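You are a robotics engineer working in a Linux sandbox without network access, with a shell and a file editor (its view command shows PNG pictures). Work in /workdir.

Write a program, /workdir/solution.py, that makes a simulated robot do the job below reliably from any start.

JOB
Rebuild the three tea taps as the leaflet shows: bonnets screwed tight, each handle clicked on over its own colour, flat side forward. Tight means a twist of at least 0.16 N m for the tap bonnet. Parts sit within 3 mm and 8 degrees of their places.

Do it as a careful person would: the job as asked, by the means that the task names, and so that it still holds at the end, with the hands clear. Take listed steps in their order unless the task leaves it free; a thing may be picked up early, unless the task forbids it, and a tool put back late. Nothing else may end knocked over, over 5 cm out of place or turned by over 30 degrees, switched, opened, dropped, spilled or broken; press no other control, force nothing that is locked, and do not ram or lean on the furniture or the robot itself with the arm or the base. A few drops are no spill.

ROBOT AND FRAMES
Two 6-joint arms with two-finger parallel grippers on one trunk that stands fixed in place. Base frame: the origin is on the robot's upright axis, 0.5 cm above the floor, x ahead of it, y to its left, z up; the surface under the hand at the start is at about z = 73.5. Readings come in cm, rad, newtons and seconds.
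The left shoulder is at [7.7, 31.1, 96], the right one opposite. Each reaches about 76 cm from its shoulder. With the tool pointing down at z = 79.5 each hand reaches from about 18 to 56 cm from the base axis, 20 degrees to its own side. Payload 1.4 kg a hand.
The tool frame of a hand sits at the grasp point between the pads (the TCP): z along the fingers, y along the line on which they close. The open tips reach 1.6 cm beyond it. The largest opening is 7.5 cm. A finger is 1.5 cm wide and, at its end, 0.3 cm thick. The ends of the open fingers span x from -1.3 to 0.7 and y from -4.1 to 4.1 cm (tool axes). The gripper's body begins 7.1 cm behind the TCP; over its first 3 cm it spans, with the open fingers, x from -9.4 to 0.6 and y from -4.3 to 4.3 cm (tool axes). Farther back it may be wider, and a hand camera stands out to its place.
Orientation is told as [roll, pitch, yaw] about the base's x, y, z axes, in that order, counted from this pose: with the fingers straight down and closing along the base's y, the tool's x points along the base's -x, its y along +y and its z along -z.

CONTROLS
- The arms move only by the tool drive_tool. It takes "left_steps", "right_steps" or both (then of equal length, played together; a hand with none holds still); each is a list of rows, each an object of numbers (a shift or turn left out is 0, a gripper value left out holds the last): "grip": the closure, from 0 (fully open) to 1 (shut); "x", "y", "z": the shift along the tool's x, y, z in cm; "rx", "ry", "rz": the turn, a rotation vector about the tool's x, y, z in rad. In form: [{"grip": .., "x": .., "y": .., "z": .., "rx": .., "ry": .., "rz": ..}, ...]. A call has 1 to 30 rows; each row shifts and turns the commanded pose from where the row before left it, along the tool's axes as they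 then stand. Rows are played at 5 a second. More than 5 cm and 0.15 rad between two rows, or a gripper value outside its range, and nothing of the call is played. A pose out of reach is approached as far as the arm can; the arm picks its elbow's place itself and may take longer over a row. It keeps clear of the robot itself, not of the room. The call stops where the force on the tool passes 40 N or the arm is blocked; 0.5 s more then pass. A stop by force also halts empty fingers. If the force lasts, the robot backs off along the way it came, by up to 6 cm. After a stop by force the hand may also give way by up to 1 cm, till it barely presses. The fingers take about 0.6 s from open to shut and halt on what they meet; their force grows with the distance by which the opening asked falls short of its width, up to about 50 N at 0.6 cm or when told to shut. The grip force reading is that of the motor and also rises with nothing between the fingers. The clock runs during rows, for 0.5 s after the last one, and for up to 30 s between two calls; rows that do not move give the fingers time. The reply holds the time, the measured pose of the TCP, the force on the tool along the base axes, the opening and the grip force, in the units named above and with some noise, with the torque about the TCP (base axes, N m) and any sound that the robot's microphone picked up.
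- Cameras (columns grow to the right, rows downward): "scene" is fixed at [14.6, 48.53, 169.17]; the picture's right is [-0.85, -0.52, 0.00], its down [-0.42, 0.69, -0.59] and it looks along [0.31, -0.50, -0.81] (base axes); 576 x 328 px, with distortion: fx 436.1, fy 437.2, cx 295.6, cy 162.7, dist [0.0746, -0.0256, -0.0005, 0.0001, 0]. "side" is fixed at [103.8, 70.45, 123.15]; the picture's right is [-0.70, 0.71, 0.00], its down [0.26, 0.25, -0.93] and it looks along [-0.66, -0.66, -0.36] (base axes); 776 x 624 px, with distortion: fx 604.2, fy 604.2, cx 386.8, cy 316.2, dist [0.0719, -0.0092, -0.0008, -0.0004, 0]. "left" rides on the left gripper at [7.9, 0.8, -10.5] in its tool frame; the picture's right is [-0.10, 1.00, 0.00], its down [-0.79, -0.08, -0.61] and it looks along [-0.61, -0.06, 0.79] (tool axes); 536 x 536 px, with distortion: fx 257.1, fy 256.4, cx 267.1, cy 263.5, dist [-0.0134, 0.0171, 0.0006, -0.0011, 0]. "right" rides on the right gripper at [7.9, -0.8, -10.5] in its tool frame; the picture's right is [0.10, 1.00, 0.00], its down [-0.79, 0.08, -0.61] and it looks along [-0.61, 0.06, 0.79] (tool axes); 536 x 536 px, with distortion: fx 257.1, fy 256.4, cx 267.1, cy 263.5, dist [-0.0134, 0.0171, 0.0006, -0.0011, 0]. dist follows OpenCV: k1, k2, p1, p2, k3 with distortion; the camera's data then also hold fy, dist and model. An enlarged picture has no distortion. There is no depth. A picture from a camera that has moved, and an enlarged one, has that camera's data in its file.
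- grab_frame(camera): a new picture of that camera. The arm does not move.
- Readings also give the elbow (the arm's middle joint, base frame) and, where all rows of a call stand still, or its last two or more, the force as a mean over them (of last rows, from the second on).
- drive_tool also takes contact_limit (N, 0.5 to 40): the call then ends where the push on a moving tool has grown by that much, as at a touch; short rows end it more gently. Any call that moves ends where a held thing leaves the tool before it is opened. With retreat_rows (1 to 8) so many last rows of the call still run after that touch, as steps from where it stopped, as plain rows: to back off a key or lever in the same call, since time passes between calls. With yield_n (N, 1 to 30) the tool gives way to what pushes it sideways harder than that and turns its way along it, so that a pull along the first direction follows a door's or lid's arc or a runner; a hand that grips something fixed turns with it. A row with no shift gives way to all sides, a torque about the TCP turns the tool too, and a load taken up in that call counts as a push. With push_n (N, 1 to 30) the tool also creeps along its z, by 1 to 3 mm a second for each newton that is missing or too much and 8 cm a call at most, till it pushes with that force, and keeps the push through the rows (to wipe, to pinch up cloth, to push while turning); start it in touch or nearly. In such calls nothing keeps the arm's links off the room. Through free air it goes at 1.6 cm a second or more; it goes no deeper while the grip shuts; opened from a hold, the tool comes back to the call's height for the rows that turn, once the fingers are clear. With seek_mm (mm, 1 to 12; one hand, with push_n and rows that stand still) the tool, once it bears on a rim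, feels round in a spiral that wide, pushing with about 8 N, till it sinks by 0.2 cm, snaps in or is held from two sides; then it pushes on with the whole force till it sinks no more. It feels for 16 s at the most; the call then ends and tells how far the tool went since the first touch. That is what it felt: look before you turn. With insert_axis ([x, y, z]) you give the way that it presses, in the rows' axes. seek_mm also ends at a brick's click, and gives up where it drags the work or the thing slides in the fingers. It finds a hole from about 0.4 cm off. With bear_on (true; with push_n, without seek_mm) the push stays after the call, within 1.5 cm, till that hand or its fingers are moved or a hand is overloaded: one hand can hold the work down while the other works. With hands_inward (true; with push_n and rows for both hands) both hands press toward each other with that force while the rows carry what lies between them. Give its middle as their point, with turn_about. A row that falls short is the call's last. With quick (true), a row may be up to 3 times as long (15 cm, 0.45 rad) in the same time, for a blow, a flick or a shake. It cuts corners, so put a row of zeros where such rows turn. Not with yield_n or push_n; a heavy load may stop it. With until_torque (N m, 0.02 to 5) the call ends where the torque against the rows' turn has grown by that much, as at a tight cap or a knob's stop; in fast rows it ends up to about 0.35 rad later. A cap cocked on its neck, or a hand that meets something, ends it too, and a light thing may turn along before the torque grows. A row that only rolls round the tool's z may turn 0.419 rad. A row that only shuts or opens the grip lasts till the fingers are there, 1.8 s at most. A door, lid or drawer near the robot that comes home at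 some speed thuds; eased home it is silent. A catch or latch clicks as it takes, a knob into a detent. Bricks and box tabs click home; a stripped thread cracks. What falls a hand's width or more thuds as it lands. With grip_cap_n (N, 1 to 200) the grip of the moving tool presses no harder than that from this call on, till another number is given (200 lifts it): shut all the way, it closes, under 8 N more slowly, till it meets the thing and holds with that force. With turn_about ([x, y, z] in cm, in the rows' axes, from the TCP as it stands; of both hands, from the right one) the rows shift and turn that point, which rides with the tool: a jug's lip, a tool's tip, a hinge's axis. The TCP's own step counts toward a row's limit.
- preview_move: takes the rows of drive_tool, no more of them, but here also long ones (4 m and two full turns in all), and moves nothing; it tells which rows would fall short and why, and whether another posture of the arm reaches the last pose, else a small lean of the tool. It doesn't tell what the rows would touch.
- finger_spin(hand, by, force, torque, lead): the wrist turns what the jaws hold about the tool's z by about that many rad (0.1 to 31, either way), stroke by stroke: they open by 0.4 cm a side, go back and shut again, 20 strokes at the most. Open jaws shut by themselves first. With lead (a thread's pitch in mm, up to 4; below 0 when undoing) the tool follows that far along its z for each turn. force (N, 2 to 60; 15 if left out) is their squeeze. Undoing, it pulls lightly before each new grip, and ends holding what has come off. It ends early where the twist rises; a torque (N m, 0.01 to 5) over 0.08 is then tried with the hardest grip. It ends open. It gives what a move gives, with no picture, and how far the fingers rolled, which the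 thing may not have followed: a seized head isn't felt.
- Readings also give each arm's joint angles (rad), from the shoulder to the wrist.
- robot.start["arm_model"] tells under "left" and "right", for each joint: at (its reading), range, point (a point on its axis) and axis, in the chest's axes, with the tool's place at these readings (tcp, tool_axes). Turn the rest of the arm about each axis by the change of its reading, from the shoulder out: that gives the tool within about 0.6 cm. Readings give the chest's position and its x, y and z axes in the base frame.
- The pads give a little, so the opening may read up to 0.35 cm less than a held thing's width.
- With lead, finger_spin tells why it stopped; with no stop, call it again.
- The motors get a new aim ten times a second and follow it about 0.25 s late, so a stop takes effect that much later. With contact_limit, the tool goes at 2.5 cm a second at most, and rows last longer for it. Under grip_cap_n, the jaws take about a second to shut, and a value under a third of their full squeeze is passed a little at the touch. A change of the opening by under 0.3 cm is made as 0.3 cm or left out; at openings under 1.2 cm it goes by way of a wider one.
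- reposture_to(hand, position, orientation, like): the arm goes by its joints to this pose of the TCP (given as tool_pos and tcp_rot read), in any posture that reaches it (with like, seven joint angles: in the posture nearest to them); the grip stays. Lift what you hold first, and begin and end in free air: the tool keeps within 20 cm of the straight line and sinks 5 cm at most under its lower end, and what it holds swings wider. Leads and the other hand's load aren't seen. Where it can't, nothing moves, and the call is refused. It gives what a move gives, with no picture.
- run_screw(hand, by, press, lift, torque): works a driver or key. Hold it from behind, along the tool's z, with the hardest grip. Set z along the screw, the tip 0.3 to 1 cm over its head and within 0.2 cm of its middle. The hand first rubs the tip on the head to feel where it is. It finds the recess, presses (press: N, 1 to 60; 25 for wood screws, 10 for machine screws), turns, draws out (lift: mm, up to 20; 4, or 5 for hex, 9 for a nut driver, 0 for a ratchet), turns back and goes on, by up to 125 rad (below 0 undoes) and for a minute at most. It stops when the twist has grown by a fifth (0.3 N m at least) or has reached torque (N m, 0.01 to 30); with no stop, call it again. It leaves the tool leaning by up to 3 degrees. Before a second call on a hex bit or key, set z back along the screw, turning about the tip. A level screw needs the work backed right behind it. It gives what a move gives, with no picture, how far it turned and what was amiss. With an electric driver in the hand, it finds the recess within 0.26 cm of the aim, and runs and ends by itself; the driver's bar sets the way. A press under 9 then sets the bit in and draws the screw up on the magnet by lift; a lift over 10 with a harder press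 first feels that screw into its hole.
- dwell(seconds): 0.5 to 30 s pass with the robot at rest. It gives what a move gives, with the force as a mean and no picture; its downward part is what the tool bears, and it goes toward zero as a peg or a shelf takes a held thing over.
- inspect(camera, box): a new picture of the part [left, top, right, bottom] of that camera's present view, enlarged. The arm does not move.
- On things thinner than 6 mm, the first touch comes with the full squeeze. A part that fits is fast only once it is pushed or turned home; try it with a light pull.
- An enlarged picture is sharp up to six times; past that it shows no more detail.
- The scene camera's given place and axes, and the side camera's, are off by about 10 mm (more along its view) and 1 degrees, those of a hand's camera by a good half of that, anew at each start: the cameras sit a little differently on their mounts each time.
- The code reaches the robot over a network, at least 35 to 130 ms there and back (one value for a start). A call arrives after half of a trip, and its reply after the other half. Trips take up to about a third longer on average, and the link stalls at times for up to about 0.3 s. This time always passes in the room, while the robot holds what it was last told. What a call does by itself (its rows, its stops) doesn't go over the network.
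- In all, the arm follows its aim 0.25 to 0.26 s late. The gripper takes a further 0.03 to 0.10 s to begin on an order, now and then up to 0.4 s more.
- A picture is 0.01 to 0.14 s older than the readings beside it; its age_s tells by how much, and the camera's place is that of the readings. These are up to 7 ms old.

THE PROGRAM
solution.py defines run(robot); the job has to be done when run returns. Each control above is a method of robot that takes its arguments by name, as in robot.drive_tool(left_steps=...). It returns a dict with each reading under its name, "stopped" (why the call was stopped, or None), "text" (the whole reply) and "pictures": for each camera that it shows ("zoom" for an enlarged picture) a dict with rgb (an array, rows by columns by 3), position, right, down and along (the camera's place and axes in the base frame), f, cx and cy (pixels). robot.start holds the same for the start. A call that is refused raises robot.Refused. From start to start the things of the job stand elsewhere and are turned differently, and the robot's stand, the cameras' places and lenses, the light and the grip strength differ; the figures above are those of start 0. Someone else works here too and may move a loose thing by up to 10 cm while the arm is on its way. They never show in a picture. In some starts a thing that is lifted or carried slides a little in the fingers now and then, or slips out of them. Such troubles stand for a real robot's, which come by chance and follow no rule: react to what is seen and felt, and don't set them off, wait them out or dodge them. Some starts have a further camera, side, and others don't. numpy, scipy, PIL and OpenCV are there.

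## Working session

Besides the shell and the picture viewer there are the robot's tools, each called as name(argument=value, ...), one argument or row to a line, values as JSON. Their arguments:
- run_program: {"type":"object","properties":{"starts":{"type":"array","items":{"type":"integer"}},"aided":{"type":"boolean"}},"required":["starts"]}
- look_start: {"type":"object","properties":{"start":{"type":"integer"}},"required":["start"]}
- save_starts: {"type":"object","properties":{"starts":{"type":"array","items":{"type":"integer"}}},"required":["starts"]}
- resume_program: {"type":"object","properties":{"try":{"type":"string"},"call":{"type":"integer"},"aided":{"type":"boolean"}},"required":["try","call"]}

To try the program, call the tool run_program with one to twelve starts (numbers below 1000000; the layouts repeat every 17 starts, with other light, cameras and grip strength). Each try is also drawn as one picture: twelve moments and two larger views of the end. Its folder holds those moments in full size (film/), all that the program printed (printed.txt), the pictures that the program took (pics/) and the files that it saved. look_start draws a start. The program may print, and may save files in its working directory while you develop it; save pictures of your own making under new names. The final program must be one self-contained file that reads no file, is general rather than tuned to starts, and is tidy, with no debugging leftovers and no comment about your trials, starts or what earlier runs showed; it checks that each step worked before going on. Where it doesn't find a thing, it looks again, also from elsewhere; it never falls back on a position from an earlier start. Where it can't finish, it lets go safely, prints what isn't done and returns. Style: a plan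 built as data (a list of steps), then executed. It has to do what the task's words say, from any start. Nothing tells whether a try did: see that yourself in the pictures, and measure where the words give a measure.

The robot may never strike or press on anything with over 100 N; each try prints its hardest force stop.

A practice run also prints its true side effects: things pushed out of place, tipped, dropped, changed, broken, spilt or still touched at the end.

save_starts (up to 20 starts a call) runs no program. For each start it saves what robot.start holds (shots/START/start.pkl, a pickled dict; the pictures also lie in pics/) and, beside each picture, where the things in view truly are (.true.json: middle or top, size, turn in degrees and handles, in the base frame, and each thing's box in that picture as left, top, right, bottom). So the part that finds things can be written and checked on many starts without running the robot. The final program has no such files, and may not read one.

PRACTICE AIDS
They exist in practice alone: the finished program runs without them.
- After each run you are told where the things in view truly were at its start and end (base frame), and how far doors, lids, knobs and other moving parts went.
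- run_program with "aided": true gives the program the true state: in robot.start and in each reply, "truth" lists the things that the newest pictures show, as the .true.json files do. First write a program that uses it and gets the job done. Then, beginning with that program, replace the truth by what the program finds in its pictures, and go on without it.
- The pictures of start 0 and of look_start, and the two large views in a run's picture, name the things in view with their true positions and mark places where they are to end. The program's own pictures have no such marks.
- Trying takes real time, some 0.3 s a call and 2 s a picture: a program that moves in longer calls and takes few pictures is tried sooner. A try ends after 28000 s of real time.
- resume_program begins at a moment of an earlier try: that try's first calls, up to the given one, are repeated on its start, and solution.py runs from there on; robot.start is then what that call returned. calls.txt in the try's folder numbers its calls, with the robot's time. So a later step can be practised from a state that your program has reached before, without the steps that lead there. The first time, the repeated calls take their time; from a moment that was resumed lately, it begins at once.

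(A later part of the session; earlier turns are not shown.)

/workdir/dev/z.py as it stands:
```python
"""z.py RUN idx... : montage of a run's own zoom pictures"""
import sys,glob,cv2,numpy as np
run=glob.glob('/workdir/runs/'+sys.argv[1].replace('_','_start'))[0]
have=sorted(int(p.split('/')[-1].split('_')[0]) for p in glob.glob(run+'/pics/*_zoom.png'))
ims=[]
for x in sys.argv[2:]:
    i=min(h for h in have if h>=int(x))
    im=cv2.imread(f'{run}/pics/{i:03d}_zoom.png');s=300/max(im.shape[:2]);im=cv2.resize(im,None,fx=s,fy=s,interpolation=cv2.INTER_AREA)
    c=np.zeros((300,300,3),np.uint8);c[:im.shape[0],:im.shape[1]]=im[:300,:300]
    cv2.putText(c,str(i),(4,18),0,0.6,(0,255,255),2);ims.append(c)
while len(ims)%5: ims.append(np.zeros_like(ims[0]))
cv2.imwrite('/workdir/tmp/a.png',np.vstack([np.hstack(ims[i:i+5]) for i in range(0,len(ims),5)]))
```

View /workdir/tmp/a.png

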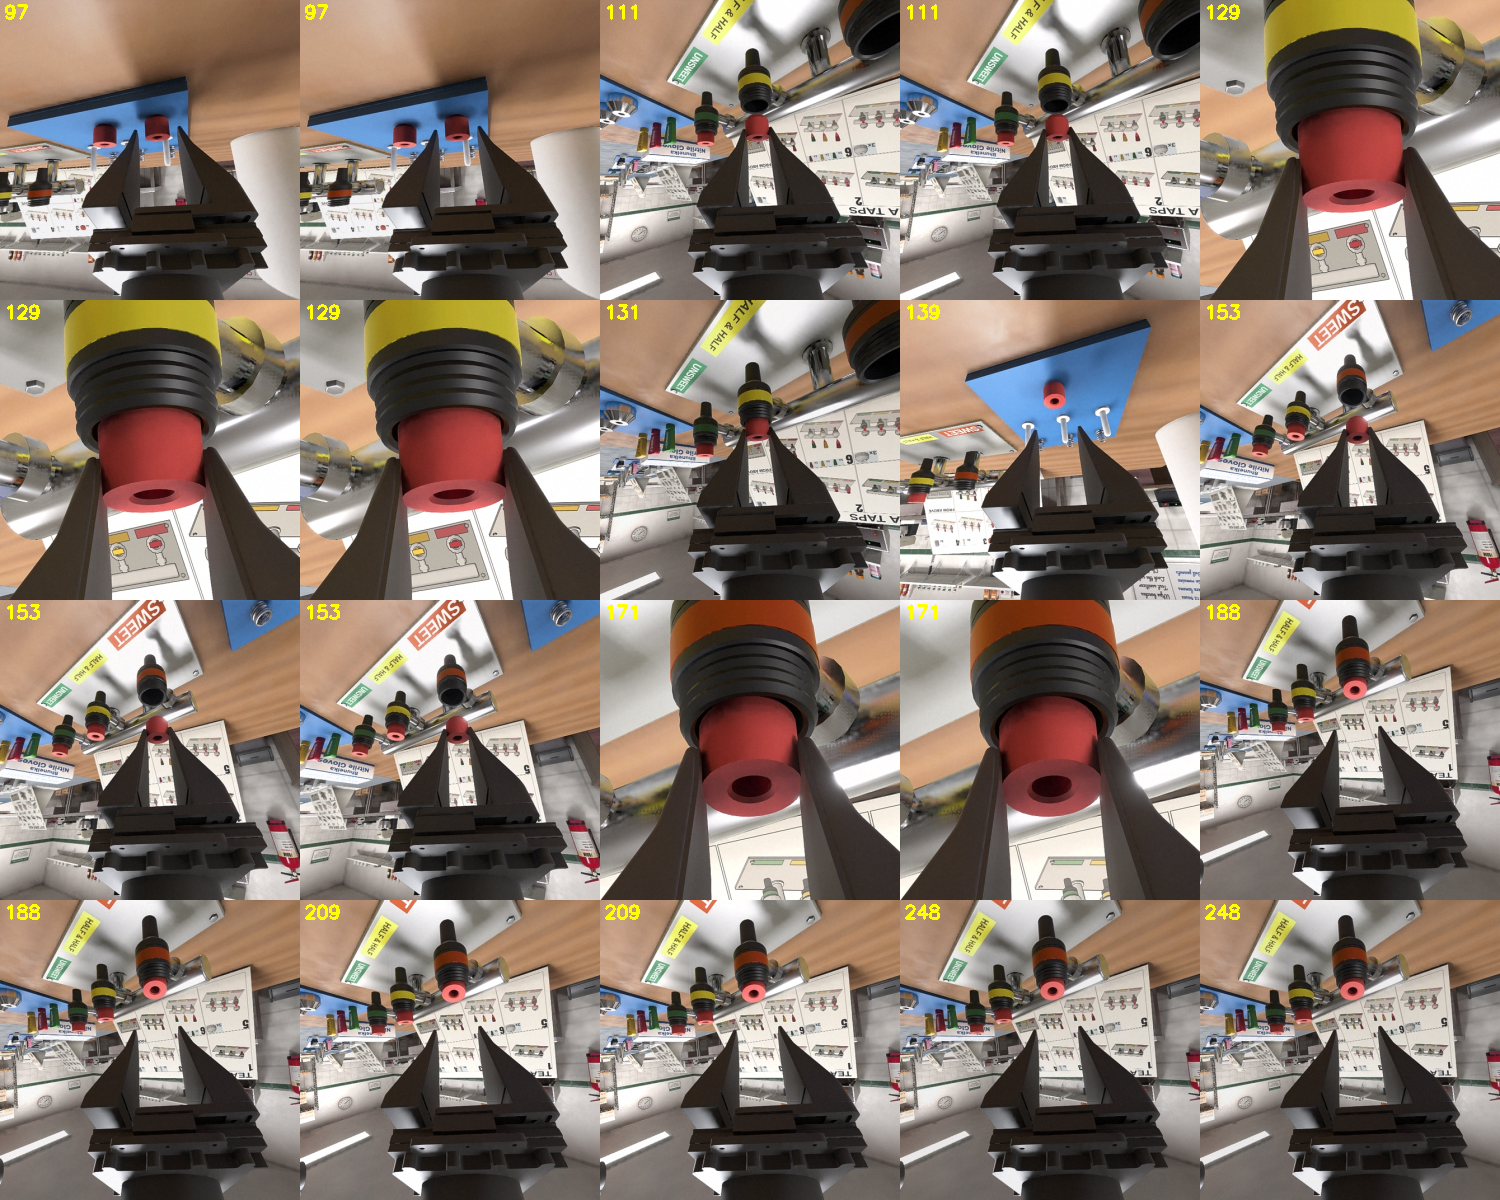

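```bash
cd /workdir; L=$(ls runs/048_start222/pics | grep zoom.png | cut -d_ -f1 | sort -n | awk '$1>=171 && $1<330' | head -20 | tr '\n' ' '); echo $L; python3 dev/z.py 048_222 $L; cat dev/m3_things.py
```

```text
171 173 176 177 188 190 191 195 209 212 213 215 229 231 232 234 248 251 252 254
from m2_shape import *  #dev

# ---------------------------------------------------------------- the things of the job
# A part's frame has z along its axis and its origin where the part bears on its seat.
# The tap stand's and the boards' frames lie on the table, x pointing away from the worker.

TAPS = {"red": 9.5, "yellow": 0.0, "green": -9.5}
NECK_TOP = 9.7
BOARD_HALF = (9.5, 8.5)
BOARD_TOP = {"drain board": 1.2, "peg board": 0.8}
BOARD_ROWS = (5.5, 0.0, -5.5)
FULL_OPENING = 7.5
PLUG_SQUASH = 0.955

# column: where on its board; support: the least share of its edges that a picture shows; size: between the
# pads, along its axes; room: how much wider the fingers open; hold: the pads' height on it; squeeze and
# push, to get it in: N. Its heights in the tap: clear of it, surely gone in, the lowest while it is held, and seated.
Kind = namedtuple("Kind", "board column support size room hold squeeze push clear entered lowest seat")
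KINDS = {
    "plug": Kind("drain board", -6.0, 0.28, (2.2, 2.2, 2.0), 1.6, 1.8, 12, 4, 9.7, 9.45, 8.9, 7.0),
    "stem": Kind("drain board", 0.0, 0.47, (0.8, 0.8, 4.8), 1.6, 2.2, 45, 4, 10.2, 9.27, 8.7, 9.0),
    "spring": Kind("drain board", 6.0, 0.27, (1.5, 1.5, 2.0), 1.4, 1.6, 18, 0, 13.0, 10.6, 9.0, 9.36),
    "bonnet": Kind("peg board", -5.0, 0.32, (4.2, 4.2, 3.0), 1.1, 1.0, 30, 4, 13.0, 9.65, 9.3, 8.8),
    "handle": Kind("peg board", 4.5, 0.35, (1.2, 2.85, 6.3), 1.6, 5.2, 45, 4, 13.0, 12.2, 11.85, 11.75),
}
# How a part can lie on level ground: its lean, and its turn about its own axis, in degrees.
RESTS = {"plug": ((0, 0), (90, 0), (180, 0)), "stem": ((99, 0),), "spring": ((0, 0), (90, 0)),
         "bonnet": ((0, 0), (90, 0), (122, 0), (180, 0)), "handle": ((93, 0), (85, 90))}


def patch(xs, ys, z, tint):
    return box(xs, ys, (z - 0.01, z), tint)


def tap_shape(colour):
    return shape_of(
        Lathe([(0.735, 3.39), (0.84, 5.6), (1.69, 6.46), (1.69, 7.28)], "black"),
        Lathe([(1.71, 7.28), (1.71, 8.29)], colour, {0: colour}),
        Lathe([(1.69, 8.29), (1.69, 8.62), (1.54, 8.72), (1.54, 9.58), (1.5, NECK_TOP)], "black",
              {0: "black"}, 1.21),
        patch((-3.99, -2.01), (-3.79, 3.79), 0.52, colour))


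def stand_shape():
    along_x, along_y = turn((0, np.pi / 2, 0)), turn((np.pi / 2, 0, 0))
    shape = shape_of(patch((-4.23, 8.8), (-14.32, 14.32), 0.5, "any"))
    shape.append((Lathe([(1.58, -12.32), (1.58, 12.32)], "any"), pose((6.5, 0, 7), along_y)))
    for colour, y in TAPS.items():
        shape += placed(tap_shape(colour), pose((0, y, 0)))
        shape.append((Lathe([(0.8, 1.4), (0.8, 3.6), (1.15, 3.6), (1.15, 5)], None), pose((0, y, 7), along_x)))
    post = Lathe([(1.6, 0.5), (1.6, 0.8), (1, 0.8), (1, 6)], None)
    return shape + [(post, pose((6.5, y, 0))) for y in (-4.75, 4.75)]


def board_shape(name):
    (x, y), top = BOARD_HALF, BOARD_TOP[name]
    pegs = [(Lathe([(0.35, 0), (0.35, 1)], None), pose((KINDS["handle"].column, row, top))) for row in BOARD_ROWS]
    return shape_of(box((-x, x), (-y, y), (0, top), "blue")) + pegs * (name == "peg board")


@functools.cache
def handle_shape(colour):
    levels = ((0.605, 0.88, 1.2), (0.62, 1.44, 6.0), (0.52, 1.2, 6.4))
    corners = [(a * x, b * y, z) for thick, wide, z in levels for a in (1, -1) for b in (1, -1)
               for x, y in ((thick, wide - 0.15), (thick - 0.15, wide))]
    return shape_of(Union(Lathe([(0.92, 0), (0.92, 1.27)], colour), Block(corners, colour)),
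                    patch((-0.55, 0.55), (-1.15, 1.15), 6.4, "any"))


PART_SHAPES = {
    "plug": shape_of(Lathe([(0.86, 0), (1.15, 0.39), (1.15, 2)], "red", {2: "any"}, 0.44)),
    "stem": shape_of(Lathe([(0.22, -0.8), (0.39, -0.55), (0.39, 0), (0.95, 0), (0.95, 0.31), (0.4, 0.31), (0.4, 3.75),
                            (0.26, 4)], "any")),
    "spring": [(Coil(0.657, 0.093, [(0, 0.095), (0.6, 0.11), (5.4, 1.896), (6, 1.911)]),
                flat_pose(0, 0, 0, -np.pi / 2))],
    "bonnet": shape_of(Lathe([(2.09, 0), (2.09, 1.6), (1.2, 3)], "any", {1: "any", 2: "any"}, 0.476)),
}
SPRING_ROOM = shape_of(Lathe([(0.47, 0.31), (0.47, 2.35)], None))
FIXTURE_SHAPES = {"stand": stand_shape(), **{name: board_shape(name) for name in BOARD_TOP}}


class Part:
    """A loose part. It lies at `at` in the frame of `on`: a board, the stand or a hand; None while it is lost.
    fast: pushed, screwed or clicked home; stray: away from its place on the board; missing: sought in vain;
    sprung: a stem that may have a spring on it."""

    def __init__(self, name, on, at):
        self.name, self.on, self.at, self.colour, self.tap = name, on, at, "any", None
        self.fast = self.stray = self.missing = self.sprung = False

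    @property
    def kind(self):
        return KINDS[self.name]._replace(hold=3.15) if self.sprung else KINDS[self.name]

    @property
    def shape(self):
        if self.name == "handle":
            return handle_shape(self.colour)
        return PART_SHAPES[self.name] + SPRING_ROOM * self.sprung

    @property
    def middle(self):
        return ball_round(self.shape[0][0])[0]

    def width(self, grips):
        """How wide it is between the pads in these grips, which are poses of the tool in its frame."""
        return norm(grips[..., :3, 1] * self.kind.size, axis=-1)

    def gape(self, grips):
        return np.minimum(self.width(grips) + self.kind.room, FULL_OPENING).round(1)

    def rests(self, yaws):
        """The poses in which it can lie on level ground with its middle over the origin."""
        poses = [pose(rotation=turn((0, lean * DEG, 0)) @ turn(UP * spin * DEG)) @ pose(-self.middle)
                 for lean, spin in RESTS[self.name]]
        return [flat_pose(0, 0, -corners_of(placed(self.shape, p))[:, 2].min(), yaw) @ p for p in poses for yaw in yaws]

    @property
    def rise(self):
        """How far it is above its seat in the tap."""
        return self.at[2, 3] - self.kind.seat

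    @property
    def steady(self):
        """Whether its place is so sure that it helps to find what it stands on."""
        return self.fast and self.name == "bonnet" if self.tap else not self.stray

    @property
    def proud(self):
        return self.rise > 0.28

    def would_sit(self, tap, at):
        """Whether it is down in a tap and upright at this pose."""
        return at[2, 3] < self.kind.entered and lean_of(at) < 7 * DEG and norm(at[:2, 3] - (0, TAPS[tap])) < 0.7

    @property
    def sits(self):
        return bool(self.tap) and self.would_sit(self.tap, raised(self.at, -0.1))


@functools.cache
def hand_shape(opening):
    """Both fingers, the gripper's body and the wrist in the tool frame."""
    levels = ((1.6, 0.6, -0.5, -0.04, 0.26), (-0.93, 0.62, -2.79, 0.07, 0.68), (-2.6, 0.64, -4.24, 0.14, 1.33),
              (-4.0, 0.65, -5.73, 0.2, 1.91), (-6.0, 0.6, -9.0, 0.25, 2.8))
    shape = shape_of(box((-9.4, 0.6), (-4.8, 4.8), (-12, -5.9)), box((-8, -0.8), (-3.6, 3.6), (-27, -12)))
    for side in (1, -1):
        rings = [[(x, side * (opening / 2 + y), z) for x in (front, back) for y in (inner, outer)]
                 for z, front, back, inner, outer in levels]
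        shape += shape_of(Union(*(Block(rings[k] + rings[k + 1], "black" if k < 3 else None) for k in range(4))))
    return shape


def board_pattern():
    x, y = BOARD_HALF
    return [((-x - 3, x + 3), (-y - 3, y + 3), "any"), ((-x, x), (-y, y), "blue")]


def stand_pattern():
    labels = [((-4, -2), (y - 3.8, y + 3.8), colour) for colour, y in TAPS.items()]
    return [((-4.2, 0), (-14.3, 14.3), "any"), *labels]
```

View /workdir/tmp/a.png

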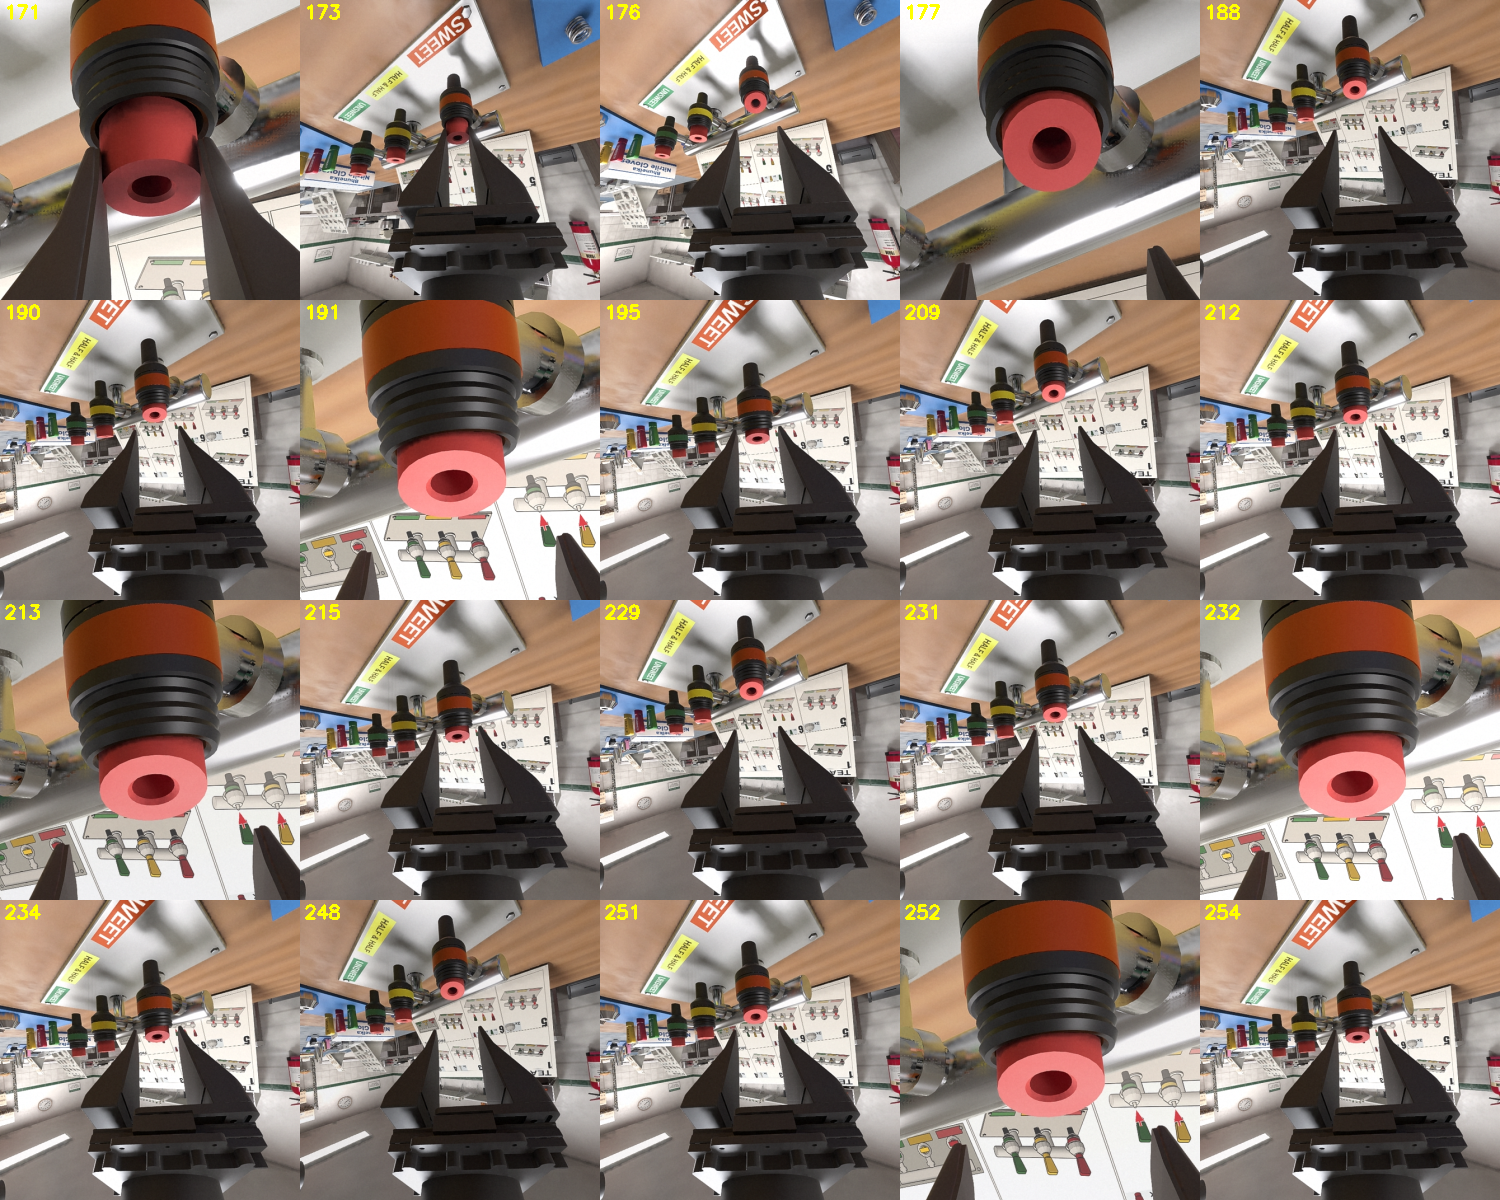

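```bash
cd /workdir; cat dev/build.py; cat dev/devlog.py; ls dev
```

```text
"""python3 dev/build.py [final | dev | experiment.py] [RUN CALL]: joins the modules into solution.py (with RUN CALL: for resume_program)"""
import sys,glob,re,pickle,base64
D='/workdir/dev/';mode=sys.argv[1] if len(sys.argv)>1 else 'dev'
out=[]
for f in sorted(glob.glob(D+'m[0-9]*.py')):
    L=[l for l in open(f).read().split('\n') if not re.match(r'from m\d\w* import \*',l)]
    if mode=='final': L=[l for l in L if not l.endswith('#dev')]
    out.append('\n'.join(L).strip('\n'))
    if mode!='final' and f.endswith('m1_geom.py'): out.append(open(D+'devlog.py').read())
if mode not in('final','dev'): out.append(open(D+mode).read())
if len(sys.argv)>2:
    s=pickle.load(open(f'/workdir/runs/{sys.argv[2]}/snaps.pkl','rb'))[int(sys.argv[3])]
    out.append('import base64\nRESUME=_pk.loads(base64.b64decode(%r))'%base64.b64encode(s))
if mode!='final': out.append('''_run=run
class _Proxy:
    def __init__(s,r,start): s._r=r;s.start=start
    def __getattr__(s,k): return getattr(s._r,k)
def run(robot):
    import traceback
    if RESUME:
        st=RESUME[3]
        for p in st['pictures'].values(): p['rgb']=np.zeros(p['rgb'],np.uint8)
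        robot=_Proxy(robot,st)
    try: _run(robot)
    except (Exception,Budget): say(traceback.format_exc());print(traceback.format_exc()[-600:])
    finally: save_log()''')
open('/workdir/solution.py','w').write('\n\n\n'.join(out)+'\n')
compile(open('/workdir/solution.py').read(),'solution.py','exec')
import pickle as _pk, time as _tm
np.set_printoptions(precision=2, suppress=True, linewidth=200)
LOG = []
BUDGET = 2800
SNAPS = {}
RESUME = None
def say(*a):
    open('out.txt', 'a').write(' '.join('%.2f' % x if isinstance(x, (float, np.floating)) else str(x) for x in a) + '\n')
class Budget(BaseException): pass
def note_move(arm, reply):
    if not hasattr(arm, 'aim'): return
    if len(LOG) > BUDGET: raise Budget()
    r = {a: b for a, b in reply.items() if a not in ('pictures', 'text')}
    LOG.append(dict(kind='move', side=arm.side, aim=arm.aim, read=arm.posture, skew=arm.skew, q=arm.angles, sag=arm.sag, r=r))
    if r.get('heard') or r['stopped']: say('   !!', len(LOG) - 1, r['time'], r['stopped'], r.get('heard'))
def _pack(reply):
    p = dict(list(reply['pictures'].values())[0]); p['rgb'] = cv2.imencode('.jpg', np.asarray(p['rgb']), [cv2.IMWRITE_JPEG_QUALITY, 95, cv2.IMWRITE_JPEG_SAMPLING_FACTOR, cv2.IMWRITE_JPEG_SAMPLING_FACTOR_444])[1]
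    return p
def note_pic(arm, reply, **k):
    LOG.append(dict(kind='pic', side=arm.side, pic=_pack(reply), read=arm.posture, skew=arm.skew, w=arm.opening, truth=reply.get('truth'), **k))
def save_log():
    [_pk.dump(LOG[k:k + 500], open('log%d.pkl' % (k // 500), 'wb')) for k in range(0, len(LOG), 500)]; _pk.dump(SNAPS, open('snaps.pkl', 'wb'))
    say('END calls', len(LOG), 'cpu', _tm.process_time())
def note_fit(what, fit):
    next(e for e in LOG[::-1] if e['kind'] == 'pic')['fits'].append((what, fit.pose, fit.support))
def true_near(part, at):
    T = [t for t in next(e for e in LOG[::-1] if e['kind'] == 'pic')['truth'] or [] if part.name in t['name']]
    if not T: return ''
    c = carry(at, part.middle); t = min(T, key=lambda t: norm(c - t['centre']))
    return 'TRUE %s tilt %s yaw %s d %s' % (t['centre'], t['tilt'], t['yaw'], (c - t['centre']).round(1))
def note_step(job, step, attempt):
    say('STEP', PLAN.index(step), 'call', len(LOG), *step, 'attempt', attempt)
    SNAPS[len(LOG)] = _pk.dumps((PLAN.index(step), [dict(vars(p)) for p in job.parts], [{k: v for k, v in vars(h).items() if k not in ('robot', 'parts', 'wide', 'chain')} for h in job.hands],
        {k: ({c: {**p, 'rgb': np.shape(p['rgb'])} for c, p in v.items()} if k == 'pictures' else v) for k, v in job.robot.start.items()}))
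def dev_skip(job, step):
    global RESUME
    if not RESUME: return False
    if PLAN.index(step) < RESUME[0]: return True
    for p, d in zip(job.parts, RESUME[1]): vars(p).update(d)
    for h, d in zip(job.hands, RESUME[2]): vars(h).update(d)
    RESUME = None
def dev_scene(job):
    for h in job.hands: h.park(); h.stand_at(16, 54, 100, 65, 0)
    for cam in ('scene', 'side'):
        if cam not in job.robot.start['pictures']: continue
        v = View(job.robot.start['pictures'][cam])
        for y in (-30, 0, 30):
            px = v.project(carry(inv(v.stated), [(x, y + d, 74) for x in (30, 72) for d in (-17, 17)]))
            r = job.robot.inspect(camera=cam, box=[int(e) for e in (*np.maximum(px.min(0), 0), *np.minimum(px.max(0), v.size))])
            LOG.append(dict(kind='scene', cam=cam, y=y, pic=_pack(r), truth=r.get('truth'), places=dict(job.hands[0].places), parts=[(p.name, p.on, p.at, p.colour) for p in job.parts]))
    say('SCENE', len(LOG) - 1)
    for h in job.hands: h.stand_at(30, 33, 97, 0, 20)
def dev_lost(job, part):
    if not getattr(part, 'noted', 0):
        part.noted = 1; say('LOST', part.name, part.at[:3, 3]); dev_scene(job)
        for h in job.hands:
            for spot in ((38, 26, 96, 0, 10), (36, 6, 96, -10, 10)):
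                h.stand_at(*spot, 0); h.look('stand')
            h.park()
    return False
aims.py
alts.py
alts2.py
ba.py
base0.py
bias.py
brief.py
build.py
cage.py
cover.py
cyc.py
devlog.py
drift.py
dry.py
entry.py
entry2.py
feel.py
fling.py
fr.py
fr2.py
fr3.py
gone.py
kick.py
lag.py
land.py
lat.py
m1_geom.py
m2_shape.py
m3_things.py
m4_vision.py
m5_arm.py
m6_hand.py
m7_work.py
m8_stray.py
m9_job.py
mv.py
offl.py
old
oor.py
oor2.py
out.py
pm.py
pull.py
r1.py
rec.py
rel.py
rel2.py
rel3.py
rel4.py
rel5.py
sink.py
snap.py
spr.py
st.sh
stands.py
steer.py
sub.py
sum.py
swsup.py
track.py
util.py
v.py
watch.py
when.py
x1.py
x10.py
x11.py
x12.py
x13.py
x14.py
x2.py
x3.py
x4.py
x5.py
x6.py
x7.py
x8.py
x9.py
z.py
```

```bash
cd /workdir; cat dev/m5_arm.py dev/m6_hand.py
```

```text
from m4_vision import *  #dev

# ---------------------------------------------------------------- moving an arm

JOINTS = [0, 1, 3, 4, 5, 6]
ROW_GRAIN = np.repeat([0.01, 0.01 * DEG], 3)
FRICTION_LAG = np.array([3, 15, 7, 7, 5, 4]) * 1e-3
BACKLASH = np.array([2.7, 0, 0, 0, 1, 0]) * 1e-3
STIFFNESS = np.array([80, 80, 80, 10, 10, 10]) * 100.0
LEAST_ROOM = np.array([0.05, 0.05, 0.3, 0.06, 0.15, 0.06])
EASY_ROOM = np.array([0.3, 0.3, 1.15, 0.3, 0.6, 0.3])
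TURNING_COST = np.array([0.3, 0, 0, 0, 0.2, 0.08])


class Trouble(Exception):
    """A step did not work."""


def tool_rotation(yaw, tilt):
    """Fingers down, then tilted so that they point outward along yaw; they close level."""
    return turn(UP * yaw) @ turn((0, -tilt, 0)) @ TOOL_DOWN


class Chain:
    """An arm's kinematics. Joint angles and poses may come in stacks."""

    def __init__(self, start, side):
        model = start["arm_model"][side]
        chest = pose(start["chest position"], Rotation.from_matrix(np.transpose(start["chest axes"])).as_matrix())
        self.home, self.range = np.array(model["at"])[JOINTS], np.array(model["range"])[JOINTS].T
        self.ahead = self.home * (0, 1, 1, 1, 1, 0)
        self.points = carry(chest, model["point"])[JOINTS]
        self.axes = unit(np.array(model["axis"])[JOINTS]) @ chest[:3, :3].T
        self.tool = chest @ pose(model["tcp"], Rotation.from_matrix(np.transpose(model["tool_axes"])).as_matrix())

    def forward(self, angles):
        """The tool's pose and the Jacobian."""
        moved, points, axes = np.broadcast_to(np.eye(4), angles.shape[:-1] + (4, 4)), [], []
        for point, axis, angle in zip(self.points, self.axes, np.moveaxis(angles - self.home, -1, 0)):
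            points.append(moved[..., :3, :3] @ point + moved[..., :3, 3])
            axes.append(moved[..., :3, :3] @ axis)
            screw = np.zeros((4, 4))
            screw[:3, :3], screw[:3, 3] = np.cross(np.eye(3), axis), np.cross(point, axis)
            angle = angle[..., None, None]
            moved = moved @ (np.eye(4) + np.sin(angle) * screw + (1 - np.cos(angle)) * (screw @ screw))
        tool, points, axes = moved @ self.tool, np.stack(points, -1), np.stack(axes, -1)
        return tool, np.concatenate([np.cross(axes, tool[..., :3, 3:] - points, axis=-2), axes], -2)

    def solve(self, goals, seed=None):
        """Joint angles for poses, and how far (cm) they miss. Without a seed they keep off the joints' ends."""
        low, high = self.range + np.outer((1, -1), LEAST_ROOM) * (seed is None)
        seed = self.ahead if seed is None else seed
        angles, weight = np.broadcast_to(seed, goals.shape[:-2] + (6,)), np.repeat([1.0, 20.0], 3)
        for _ in range(30):
            tool, jacobian = self.forward(angles)
            swing = turn_vector(goals[..., :3, :3] @ np.swapaxes(tool[..., :3, :3], -1, -2))
            error = np.concatenate([(goals - tool)[..., :3, 3], swing], -1) * weight
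            if abs(error).max() < 1e-3:
                break
            pull = np.swapaxes(jacobian, -1, -2) * weight
            damping = (0.5 + 20 * norm(error, axis=-1))[..., None, None] * np.eye(6)
            for _ in range(3):
                step = np.linalg.solve(pull @ np.swapaxes(pull, -1, -2) + damping, pull @ error[..., None])[..., 0]
                pull = pull * np.where(step < 0, angles > low, angles < high)[..., None]
            angles = np.clip(angles + step / np.maximum(1, abs(step).max(-1, keepdims=True) / 0.3), low, high)
        return angles, norm(error, axis=-1)

    def strain(self, goals, slack):
        """How near poses bring the joints to their ends and the elbow to stretching; inf out of reach by slack (cm)."""
        angles, miss = self.solve(goals)
        room = np.minimum(angles - self.range[0], self.range[1] - angles)
        strain = np.maximum(1 - room / EASY_ROOM, 0) ** 2 + TURNING_COST * (angles - self.ahead) ** 2
        return np.where(miss < slack, strain.sum(-1) + miss, np.inf)


class Arm:
    """Moves an arm whose joints lag and sag, and whose hand is turned against its readings by skew."""

    def __init__(self, robot, side):
        self.robot, self.side, self.chain = robot, side, Chain(robot.start, side)
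        self.skew, self.sag, self.angles = np.eye(4), np.zeros(6), self.chain.home
        self.take(robot.start)
        self.aim, self.adrift = self.read, False

    def take(self, reply):
        own = {key.split("_", 1)[1]: value for key, value in reply.items() if key.startswith(self.side + "_")}
        self.read = pose(own["tool_pos"], Rotation.from_euler("xyz", own["tcp_rot"]).as_matrix() @ TOOL_DOWN)
        motors = self.chain.solve(self.read, np.array(own["joint angles"])[JOINTS])[0]
        self.angles = np.clip(self.angles, motors - BACKLASH, motors + BACKLASH)
        self.posture = self.chain.forward(self.angles)[0]
        self.force, self.torque = np.array(own["ft_force"]), np.array(own["ft_torque"])
        self.opening, self.stopped = own["grip_width"], bool(reply.get("stopped"))
        note_move(self, reply)  #dev

    @property
    def tool(self):
        return self.posture @ self.skew

    def play(self, aims, opening=None, **options):
        """Leads the commanded pose through the aims, in rows of whole hundredths of a centimetre and a degree."""
        rows = []
        for aim in aims:
            twist = to_twist(inv(self.aim) @ aim)
            for left in range(int(max(norm(twist[:3]) / 4.9, norm(twist[3:]) / 0.145)) + 1, 0, -1):
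                row = np.round(to_twist(inv(self.aim) @ aim) / left / ROW_GRAIN) * ROW_GRAIN
                rows.append(dict(zip(("x", "y", "z", "rx", "ry", "rz"), row.tolist())))
                self.aim = self.aim @ from_twist(row)
        if opening is not None:
            rows[0]["grip"] = float(np.clip(1 - opening / FULL_OPENING, 0, 1))
        for first in range(0, len(rows), 30):
            reply = self.robot.drive_tool(**{self.side + "_steps": rows[first:first + 30]}, **options)
            self.take(reply)
            if any(key.startswith(self.side + " hand out of reach") for key in reply):
                self.regain_aim()
                raise Trouble(f"the {self.side} arm does not reach that far")
            if self.stopped:
                self.aim, self.adrift = self.read, True
                break

    def regain_aim(self):
        """A stop leaves the commanded pose unknown. Going by the joints to where the tool is sets it anew."""
        here = self.chain.forward(self.chain.solve(self.read)[0])[0]
        rotation = Rotation.from_matrix(here[:3, :3] @ TOOL_DOWN)
        with contextlib.suppress(self.robot.Refused):
            self.take(self.robot.reposture_to(hand=self.side, position=here[:3, 3].tolist(),
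                                              orientation=rotation.as_euler("xyz").tolist(),
                                              like=np.insert(self.angles, 2, 0).tolist()))
            self.aim, self.adrift = here, self.stopped
            say('   REGAIN', len(LOG) - 1, to_twist(inv(here) @ self.read) * [1, 1, 1, 57, 57, 57], self.opening)  #dev
        if self.aim is not here: say('   REFUSED regain')  #dev

    def follow(self, poses, push=0.0, learn=0.0, **options):
        """Takes the tool through poses, ahead by what friction holds back and by what it takes to push down
        (N). The share learn of the miss that remains is put down to sag."""
        before, trend, aims = self.angles, 0, []
        for angles in self.chain.solve(np.array(poses) @ inv(self.skew))[0]:
            trend = np.clip(trend + (angles - before) / 0.0025, -2, 2)
            load = -push * self.chain.forward(angles)[1][2] / STIFFNESS
            aims.append(self.chain.forward(angles + (FRICTION_LAG + BACKLASH) * np.tanh(trend) + self.sag + load)[0])
            before = angles
        self.play(aims, **options)
        if not self.stopped:
            self.sag = np.clip(self.sag + learn * np.clip(before - self.angles, -0.01, 0.01), -0.02, 0.02)

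    def relax(self):
        self.follow([self.tool])

    def grip(self, opening, squeeze=15):
        """Moves the fingers and waits till they rest. Where something keeps them from opening, they ease off it."""
        self.play([self.aim], opening, grip_cap_n=squeeze)
        for _ in range(6):
            before = self.opening
            if abs(before - opening) < 0.15:
                break
            self.take(self.robot.dwell(seconds=0.5))
            if abs(self.opening - before) < 0.03:
                break
        if self.opening < opening - 0.5:
            self.play([self.aim] * 3, self.opening - 0.18)
            say('   !! JAM', len(LOG) - 1, before, self.opening)  #dev

    def line(self, start, goal, step):
        shift, swing = (goal - start)[:3, 3], turn_vector(goal[:3, :3] @ start[:3, :3].T)
        count = int(max(norm(shift) / step, norm(swing) / 0.12)) + 1
        return [pose(start[:3, 3] + share * shift, turn(share * swing) @ start[:3, :3])
                for share in np.arange(1, count + 1) / count]

    def arc(self, start, goal):
        """The way between two poses on which all joints turn evenly."""
        first, last = self.chain.solve(np.array([start, goal]) @ inv(self.skew))[0]
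        count = int(norm((last - first) / (0.06, 0.07, 0.08, 0.12, 0.12, 0.13))) + 2
        return list(self.chain.forward(np.linspace(first, last, count)[1:])[0] @ self.skew)

    def go(self, goal, step=3.0, **options):
        self.follow(self.line(self.tool, goal, step), **options)

    def misses(self, goal, point):
        """How far (cm) this point of the tool frame is from where goal puts it; height and turn count less."""
        shift = carry(goal, point) - carry(self.tool, point)
        return max(norm(shift * (1, 1, 0.5)), 4 * norm(to_twist(inv(goal) @ self.tool)[3:]))

    def settle(self, goal, point, within):
        """Closes in on a pose."""
        for _ in range(7):
            if self.misses(goal, point) < within:
                break
            self.go(goal, step=1.0, learn=0.2)

    def steer(self, goal, point, touch=3.0):
        """Sinks to goal in short steps, each of which also makes up for most of this point's miss to the side
        and for a lean. It stops where the tool skids or touches with this force (N), and tells whether it did."""
        free = max(self.force[2], 0)
        for _ in range(5 + int(6 * (self.tool - goal)[2, 3])):
            here = carry(self.tool, point)
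            miss, swing = carry(goal, point) - here, turn_vector((goal @ inv(self.tool))[:3, :3])
            say('      steer', len(LOG) - 1, 0, -miss, self.force, 0, swing / DEG)  #dev
            if self.force[2] > free + touch or norm(miss[:2]) > 0.5:
                return True
            if miss[2] > -0.05:
                break
            swing -= np.clip(swing, -0.25 * DEG, 0.25 * DEG)
            self.play([pose((*0.7 * miss[:2], max(miss[2], -0.25))) @ about(here, turn(0.6 * swing)) @ self.aim])
        return False
from m5_arm import *  #dev

# ---------------------------------------------------------------- an arm with its camera

PAD = np.array([-0.1, 0.0, 1.25])
ALONG_FINGERS = np.array([np.sin(23 * DEG), 0, np.cos(23 * DEG)])
TABLE_HEIGHT = 73.5
HOME_AREA = list(itertools.product((22, 27), (-53, 53)))


class SeeingArm(Arm):
    """Readings are off by more than the parts allow, so each arm keeps the places of the stand and the
    boards as its own camera last showed them, and looks again after every longer move."""

    def __init__(self, robot, side, parts):
        self.parts, self.places, self.seen_from = parts, {}, {}
        super().__init__(robot, side)
        self.outward = 1 if side == "left" else -1
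        self.wide = View(robot.start["pictures"][side])
        self.mount = inv(self.read) @ self.wide.stated

    @property
    def camera(self):
        return self.tool @ self.mount

    @property
    def held(self):
        return next((part for part in self.parts if part.on == self.side), None)

    def frame(self, name):
        return self.tool if name == self.side else self.places[name]

    def where(self, part):
        return self.frame(part.on) @ part.at

    def nearest(self, point):
        """The stand or board that is nearest to a point."""
        shapes = {name: placed(FIXTURE_SHAPES[name], at) for name, at in self.places.items()}
        return min(shapes, key=lambda name: distance_to(shapes[name], point[None], 99.0))

    def landmark(self, name):
        """The stand or a board with the parts that are steady on it."""
        return FIXTURE_SHAPES[name] + [solid for part in self.parts if part.on == name and part.steady
                                       for solid in placed(part.shape, part.at)]

    def things(self, but=None):
        """All on the table but a part or a landmark."""
        shapes = [placed(FIXTURE_SHAPES[name], at) for name, at in self.places.items() if name != but]
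        shapes += [placed(part.shape, self.where(part)) for part in self.parts
                   if part.on in self.places and part is not but and not (part.on == but and part.steady)]
        return sum(shapes, [])

    def sight(self, view, but=None):
        load = placed(self.held.shape, self.held.at) if self.held not in (None, but) else []
        return Sight(view, self.camera, self.things(but) + placed(hand_shape(round(self.opening, 1)) + load, self.tool))

    def picture(self, points=None):
        """The whole view, or an enlargement that holds these points."""
        low, high = np.zeros(2), self.wide.size
        if points is not None:
            pixels = self.wide.project(carry(inv(self.camera), points))
            half = np.clip(np.ptp(pixels, axis=0).max() / 2 + 22, 60, high.min() / 2)
            middle = np.clip((pixels.min(0) + pixels.max(0)) / 2, half, high - half)
            low, high = middle - half, middle + half
        reply = self.robot.inspect(camera=self.side, box=[int(edge) for edge in (*low, *high)])
        note_pic(self, reply, mount=self.mount, places=dict(self.places), zoom=points is not None, parts=[(p.name, p.on, p.at, p.colour) for p in self.parts], fits=[])  #dev
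        return View(reply["pictures"]["zoom"])

    def calibrate(self):
        """Finds how the camera sits on the hand from where it shows the fingers."""
        doubt = spread((0.35, 0.35, 0.7), 0.4 * DEG, self.mount)
        fit = locate(hand_shape(self.opening), np.eye(4), doubt, Sight(self.picture(), self.mount, ()), 36)
        say('mount', self.side, to_twist(fit.pose) * [1, 1, 1, 57, 57, 57], fit.support)  #dev
        if fit.support > 0.55:
            self.mount = inv(fit.pose) @ self.mount
        return fit.support > 0.55

    def anchor(self, name, at):
        """What stands on the table is level: any lean that it seems to have is the hand's."""
        level = about(self.tool[:3, 3], align(at[:3, 2], UP))
        self.skew = inv(self.posture) @ level @ self.tool
        self.places[name], self.seen_from[name] = level @ at, self.tool

    def find(self, name, view):
        """Searches a picture for the stand or a board."""
        sight = self.sight(view, name)
        if name == "stand":
            guesses = match_pattern(sight, stand_pattern(), TABLE_HEIGHT + 1, np.arange(-60, 61, 5) * DEG)
        else:
            spots = match_pattern(sight, board_pattern(), TABLE_HEIGHT + 1, np.arange(-45, 45, 5) * DEG)
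            guesses = [spot @ flat_pose(0, 0, 0, k * np.pi / 2) for spot in spots for k in range(4)]
        fits = []
        for guess in (raised(guess, -1) for guess in guesses):
            doubt = spread(1.0, (0, 0, 0.1)) + spread(0.5, 3 * DEG, inv(guess) @ self.tool)
            fits.append(locate(self.landmark(name), guess, doubt, sight, 10))
        fit = max(fits, key=lambda fit: fit.support * min(fit.count, 150))
        note_fit(name, fit)  #dev
        say('find', len(LOG) - 1, self.side, name, np.array([f.support for f in fits]), fit.count)  #dev
        found = fit.support > 0.5 and fit.count > 100
        if found:
            self.anchor(name, fit.pose)
        return found

    def look(self, name):
        """Measures the place of the stand or a board afresh."""
        guess, gone = self.places[name], to_twist(inv(self.seen_from.get(name, np.eye(4))) @ self.tool)
        far = min(norm(gone[:3]) + 15 * norm(gone[3:]), 25)
        doubt = spread(0.15 + 0.04 * far, (0.3 + 0.07 * far) * DEG, inv(guess) @ self.tool)
        fit = locate(self.landmark(name), guess, doubt, self.sight(self.picture(), name), 8 + far)
        note_fit(name, fit)  #dev
        say('   look', len(LOG) - 1, name, fit.support, fit.count, 'shift', carry(fit.pose @ inv(guess), self.tool[:3, 3]) - self.tool[:3, 3], to_twist(inv(guess) @ fit.pose)[3:] / DEG)  #dev
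        seen = fit.support > 0.4 and fit.count > 60
        if seen:
            self.anchor(name, fit.pose)
        return seen

    def examine(self, part, doubt, others=()):
        """Fits a part to an enlarged picture; doubt is a covariance in the part's frame. Unless the fit is
        a good one, the other poses are tried as well; the more they are tipped, the better they have to fit.
        A stray plug is also tried the other way up. Gives by how much the fit is better than it has to be, or 0."""
        def fitted(at, doubt, handicap):
            squash = PLUG_SQUASH if (part.name, part.on) == ("plug", self.side) else 1
            fit = locate(placed(part.shape, inv(at) @ np.diag([1, squash, 1, 1]) @ at), frame @ at, doubt, sight, reach)
            swing = wrap(lean_of(inv(frame if part.tap else self.where(part)) @ fit.pose), np.pi)
            return fit._replace(support=fit.support - handicap - 0.17 * abs(swing))

        frame, least, fits = self.frame(part.on), part.kind.support, []
        sight = self.sight(self.picture(corners_of(placed(part.shape, self.where(part)))), part)
        reach = 0.65 * sight.view.f / norm((self.where(part) - self.camera)[:3, 3])
        for at in (part.at, *others):
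            tipped = lean_of(at) if part.tap else 0
            fits.append(fitted(at, doubt + spread(0.5 * tipped, 0.3 * tipped), 0.03 * bool(fits)))
            if fits[0].merit > least + 0.15:
                break
        fit = max(fits, key=lambda fit: (fit.support - 0.8 * least) * np.sqrt(fit.count))
        if part.name == "plug" and part.stray:
            upended = inv(frame) @ fit.pose @ about(part.middle, TOOL_DOWN)
            flipped = fitted(upended, spread(0.3, 0.1, pose(part.middle)), 0.03)
            fit = max(fit, flipped, key=lambda fit: (fit.support - least) * fit.count)
            if fit is flipped: fits.append(fit); say('   FLIPPED')  #dev
        note_fit(self.parts.index(part), fit); guess = self.where(part)  #dev
        say('   examine', len(LOG) - 1, part.name, part.on, fit.support, fit.count, 'moved', carry(fit.pose, part.middle) - carry(guess, part.middle), turn_vector((fit.pose @ inv(guess))[:3, :3]) / DEG, 'alt', [f is fit for f in fits].index(True), true_near(part, fit.pose))  #dev
        if fit.merit > least:
            part.at = inv(frame) @ fit.pose
        return max(fit.merit - least, 0)

    def colours(self, points):
        """The colours that the camera shows at these points; zero where it does not show them."""
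        view = self.picture(points)
        pixels = view.project(carry(inv(self.camera), points))[None].astype(np.float32)
        covered = hidden(placed(hand_shape(self.opening), self.tool), points, self.camera[:3, 3], 0.2)
        shown = view.shows(pixels[0]) & ~covered
        return chroma(cv2.remap(cv2.medianBlur(view.smooth, 5), pixels, None, cv2.INTER_LINEAR))[0] * shown[:, None]

    def outline(self, opening):
        """Points all over the fingers, the gripper's body and the camera."""
        points = [carry(self.mount, list(itertools.product((-2, 0, 2), (-2, 0, 2), (-3, 0.5))))]
        for solid, _ in hand_shape(round(opening, 1)):
            for corners in (block.points for block in getattr(solid, "solids", [solid])):
                points += [(a + b) / 2 for a, b in itertools.combinations_with_replacement(corners, 2)]
        return np.unique(np.vstack(points).round(1), axis=0)

    def clearance(self, poses, points, but=None):
        """For each pose of the tool, how far these points of it surely stay from the table and the things."""
        places = np.vstack([carry(p, points) for p in poses])
        table = self.places[self.nearest(poses[0][:3, 3])][2, 3]
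        gaps = np.minimum(distance_to(self.things(but), places), places[:, 2] - table)
        return (gaps.reshape(len(poses), -1) - 0.05 * norm((points - PAD) * (1, 0, 1), axis=1)).min(1)

    def overhang(self, poses):
        """For each pose of the tool, how far the hand stands out from the area between the robot and the things
        of the job. Anything may stand beyond that area."""
        sides = ConvexHull(np.vstack([corners_of(self.things())[:, :2], HOME_AREA])).equations
        bulk = np.vstack([corners_of(hand_shape(0)[:2]), self.mount[:3, 3] * 1.2, PAD])
        places = poses[:, :2, :3] @ bulk.T + poses[:, :2, 3:]
        return (sides[:, :2] @ places + sides[:, 2:]).max((1, 2)).clip(0)

    def costs(self, part, ats, grips, least_gap=0.1, straight=2.5):
        """How awkward it is to come down to a part at these poses in these grips (stacks that broadcast), the last
        centimetres straight; inf where it can't be done."""
        poses = ats @ grips
        flat, gapes = poses.reshape(-1, 4, 4), np.broadcast_to(part.gape(grips), poses.shape[:-2]).ravel()
        costs = 0.5 * (1 + flat[:, 2, :3] @ ALONG_FINGERS) + 3 * flat[:, 2, 1] ** 2 + (self.overhang(flat) / 3.3) ** 4
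        costs[(flat[:, 2, 2] > -0.25) | (abs(flat[:, 2, 1]) > 0.5) | (costs > 4)] = np.inf
        for height, weight, slack in ((0, 1.0, 0.05), (straight, 0.2, 0.05), (5.5, 0.2, 1.2)):
            if (live := np.isfinite(costs)).any():
                costs[live] += weight * self.chain.strain(raised(flat[live], height) @ inv(self.skew), slack)
            for gape in np.unique(gapes[np.isfinite(costs)]):
                live = np.isfinite(costs) & (gapes == gape)
                gap = self.clearance(raised(flat[live], height + 0.3), self.outline(gape), part)
                crowding = (0.8 - gap).clip(0) ** 2 + 30 * (0.1 - gap).clip(0)
                costs[live] += weight * np.where(gap > least_gap, crowding, np.inf)
        return costs.reshape(poses.shape[:-2])

    def travel(self, goal, opening=None):
        """Up, across and down, as high as it takes to stay clear of things."""
        self.regain_aim()
        load = corners_of(placed(self.held.shape, self.held.at) if self.held else [])[::3]
        points, ends = np.vstack([self.outline(max(self.opening, opening or 0)), load]), (self.tool, goal)
        for height in min(end[2, 3] for end in ends) + np.arange(0, 24, 1.5):
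            tops = [raised(end, max(height - end[2, 3], 0)) for end in ends]
            across = self.arc(*tops)
            if not self.places or self.clearance([tops[0], *across], points).min() > 1.6:
                break
        self.follow(self.line(self.tool, tops[0], 2) + across + self.line(tops[1], goal, 2), learn=0.3, opening=opening)
        if self.stopped:
            raise Trouble("the arm was stopped on its way")

    def stand_at(self, x, y, z, yaw, tilt, opening=None):
        """Goes to a pose given for the left arm, or to its mirror image."""
        self.travel(pose((x, y * self.outward, z), tool_rotation(yaw * self.outward * DEG, tilt * DEG)), opening)
```

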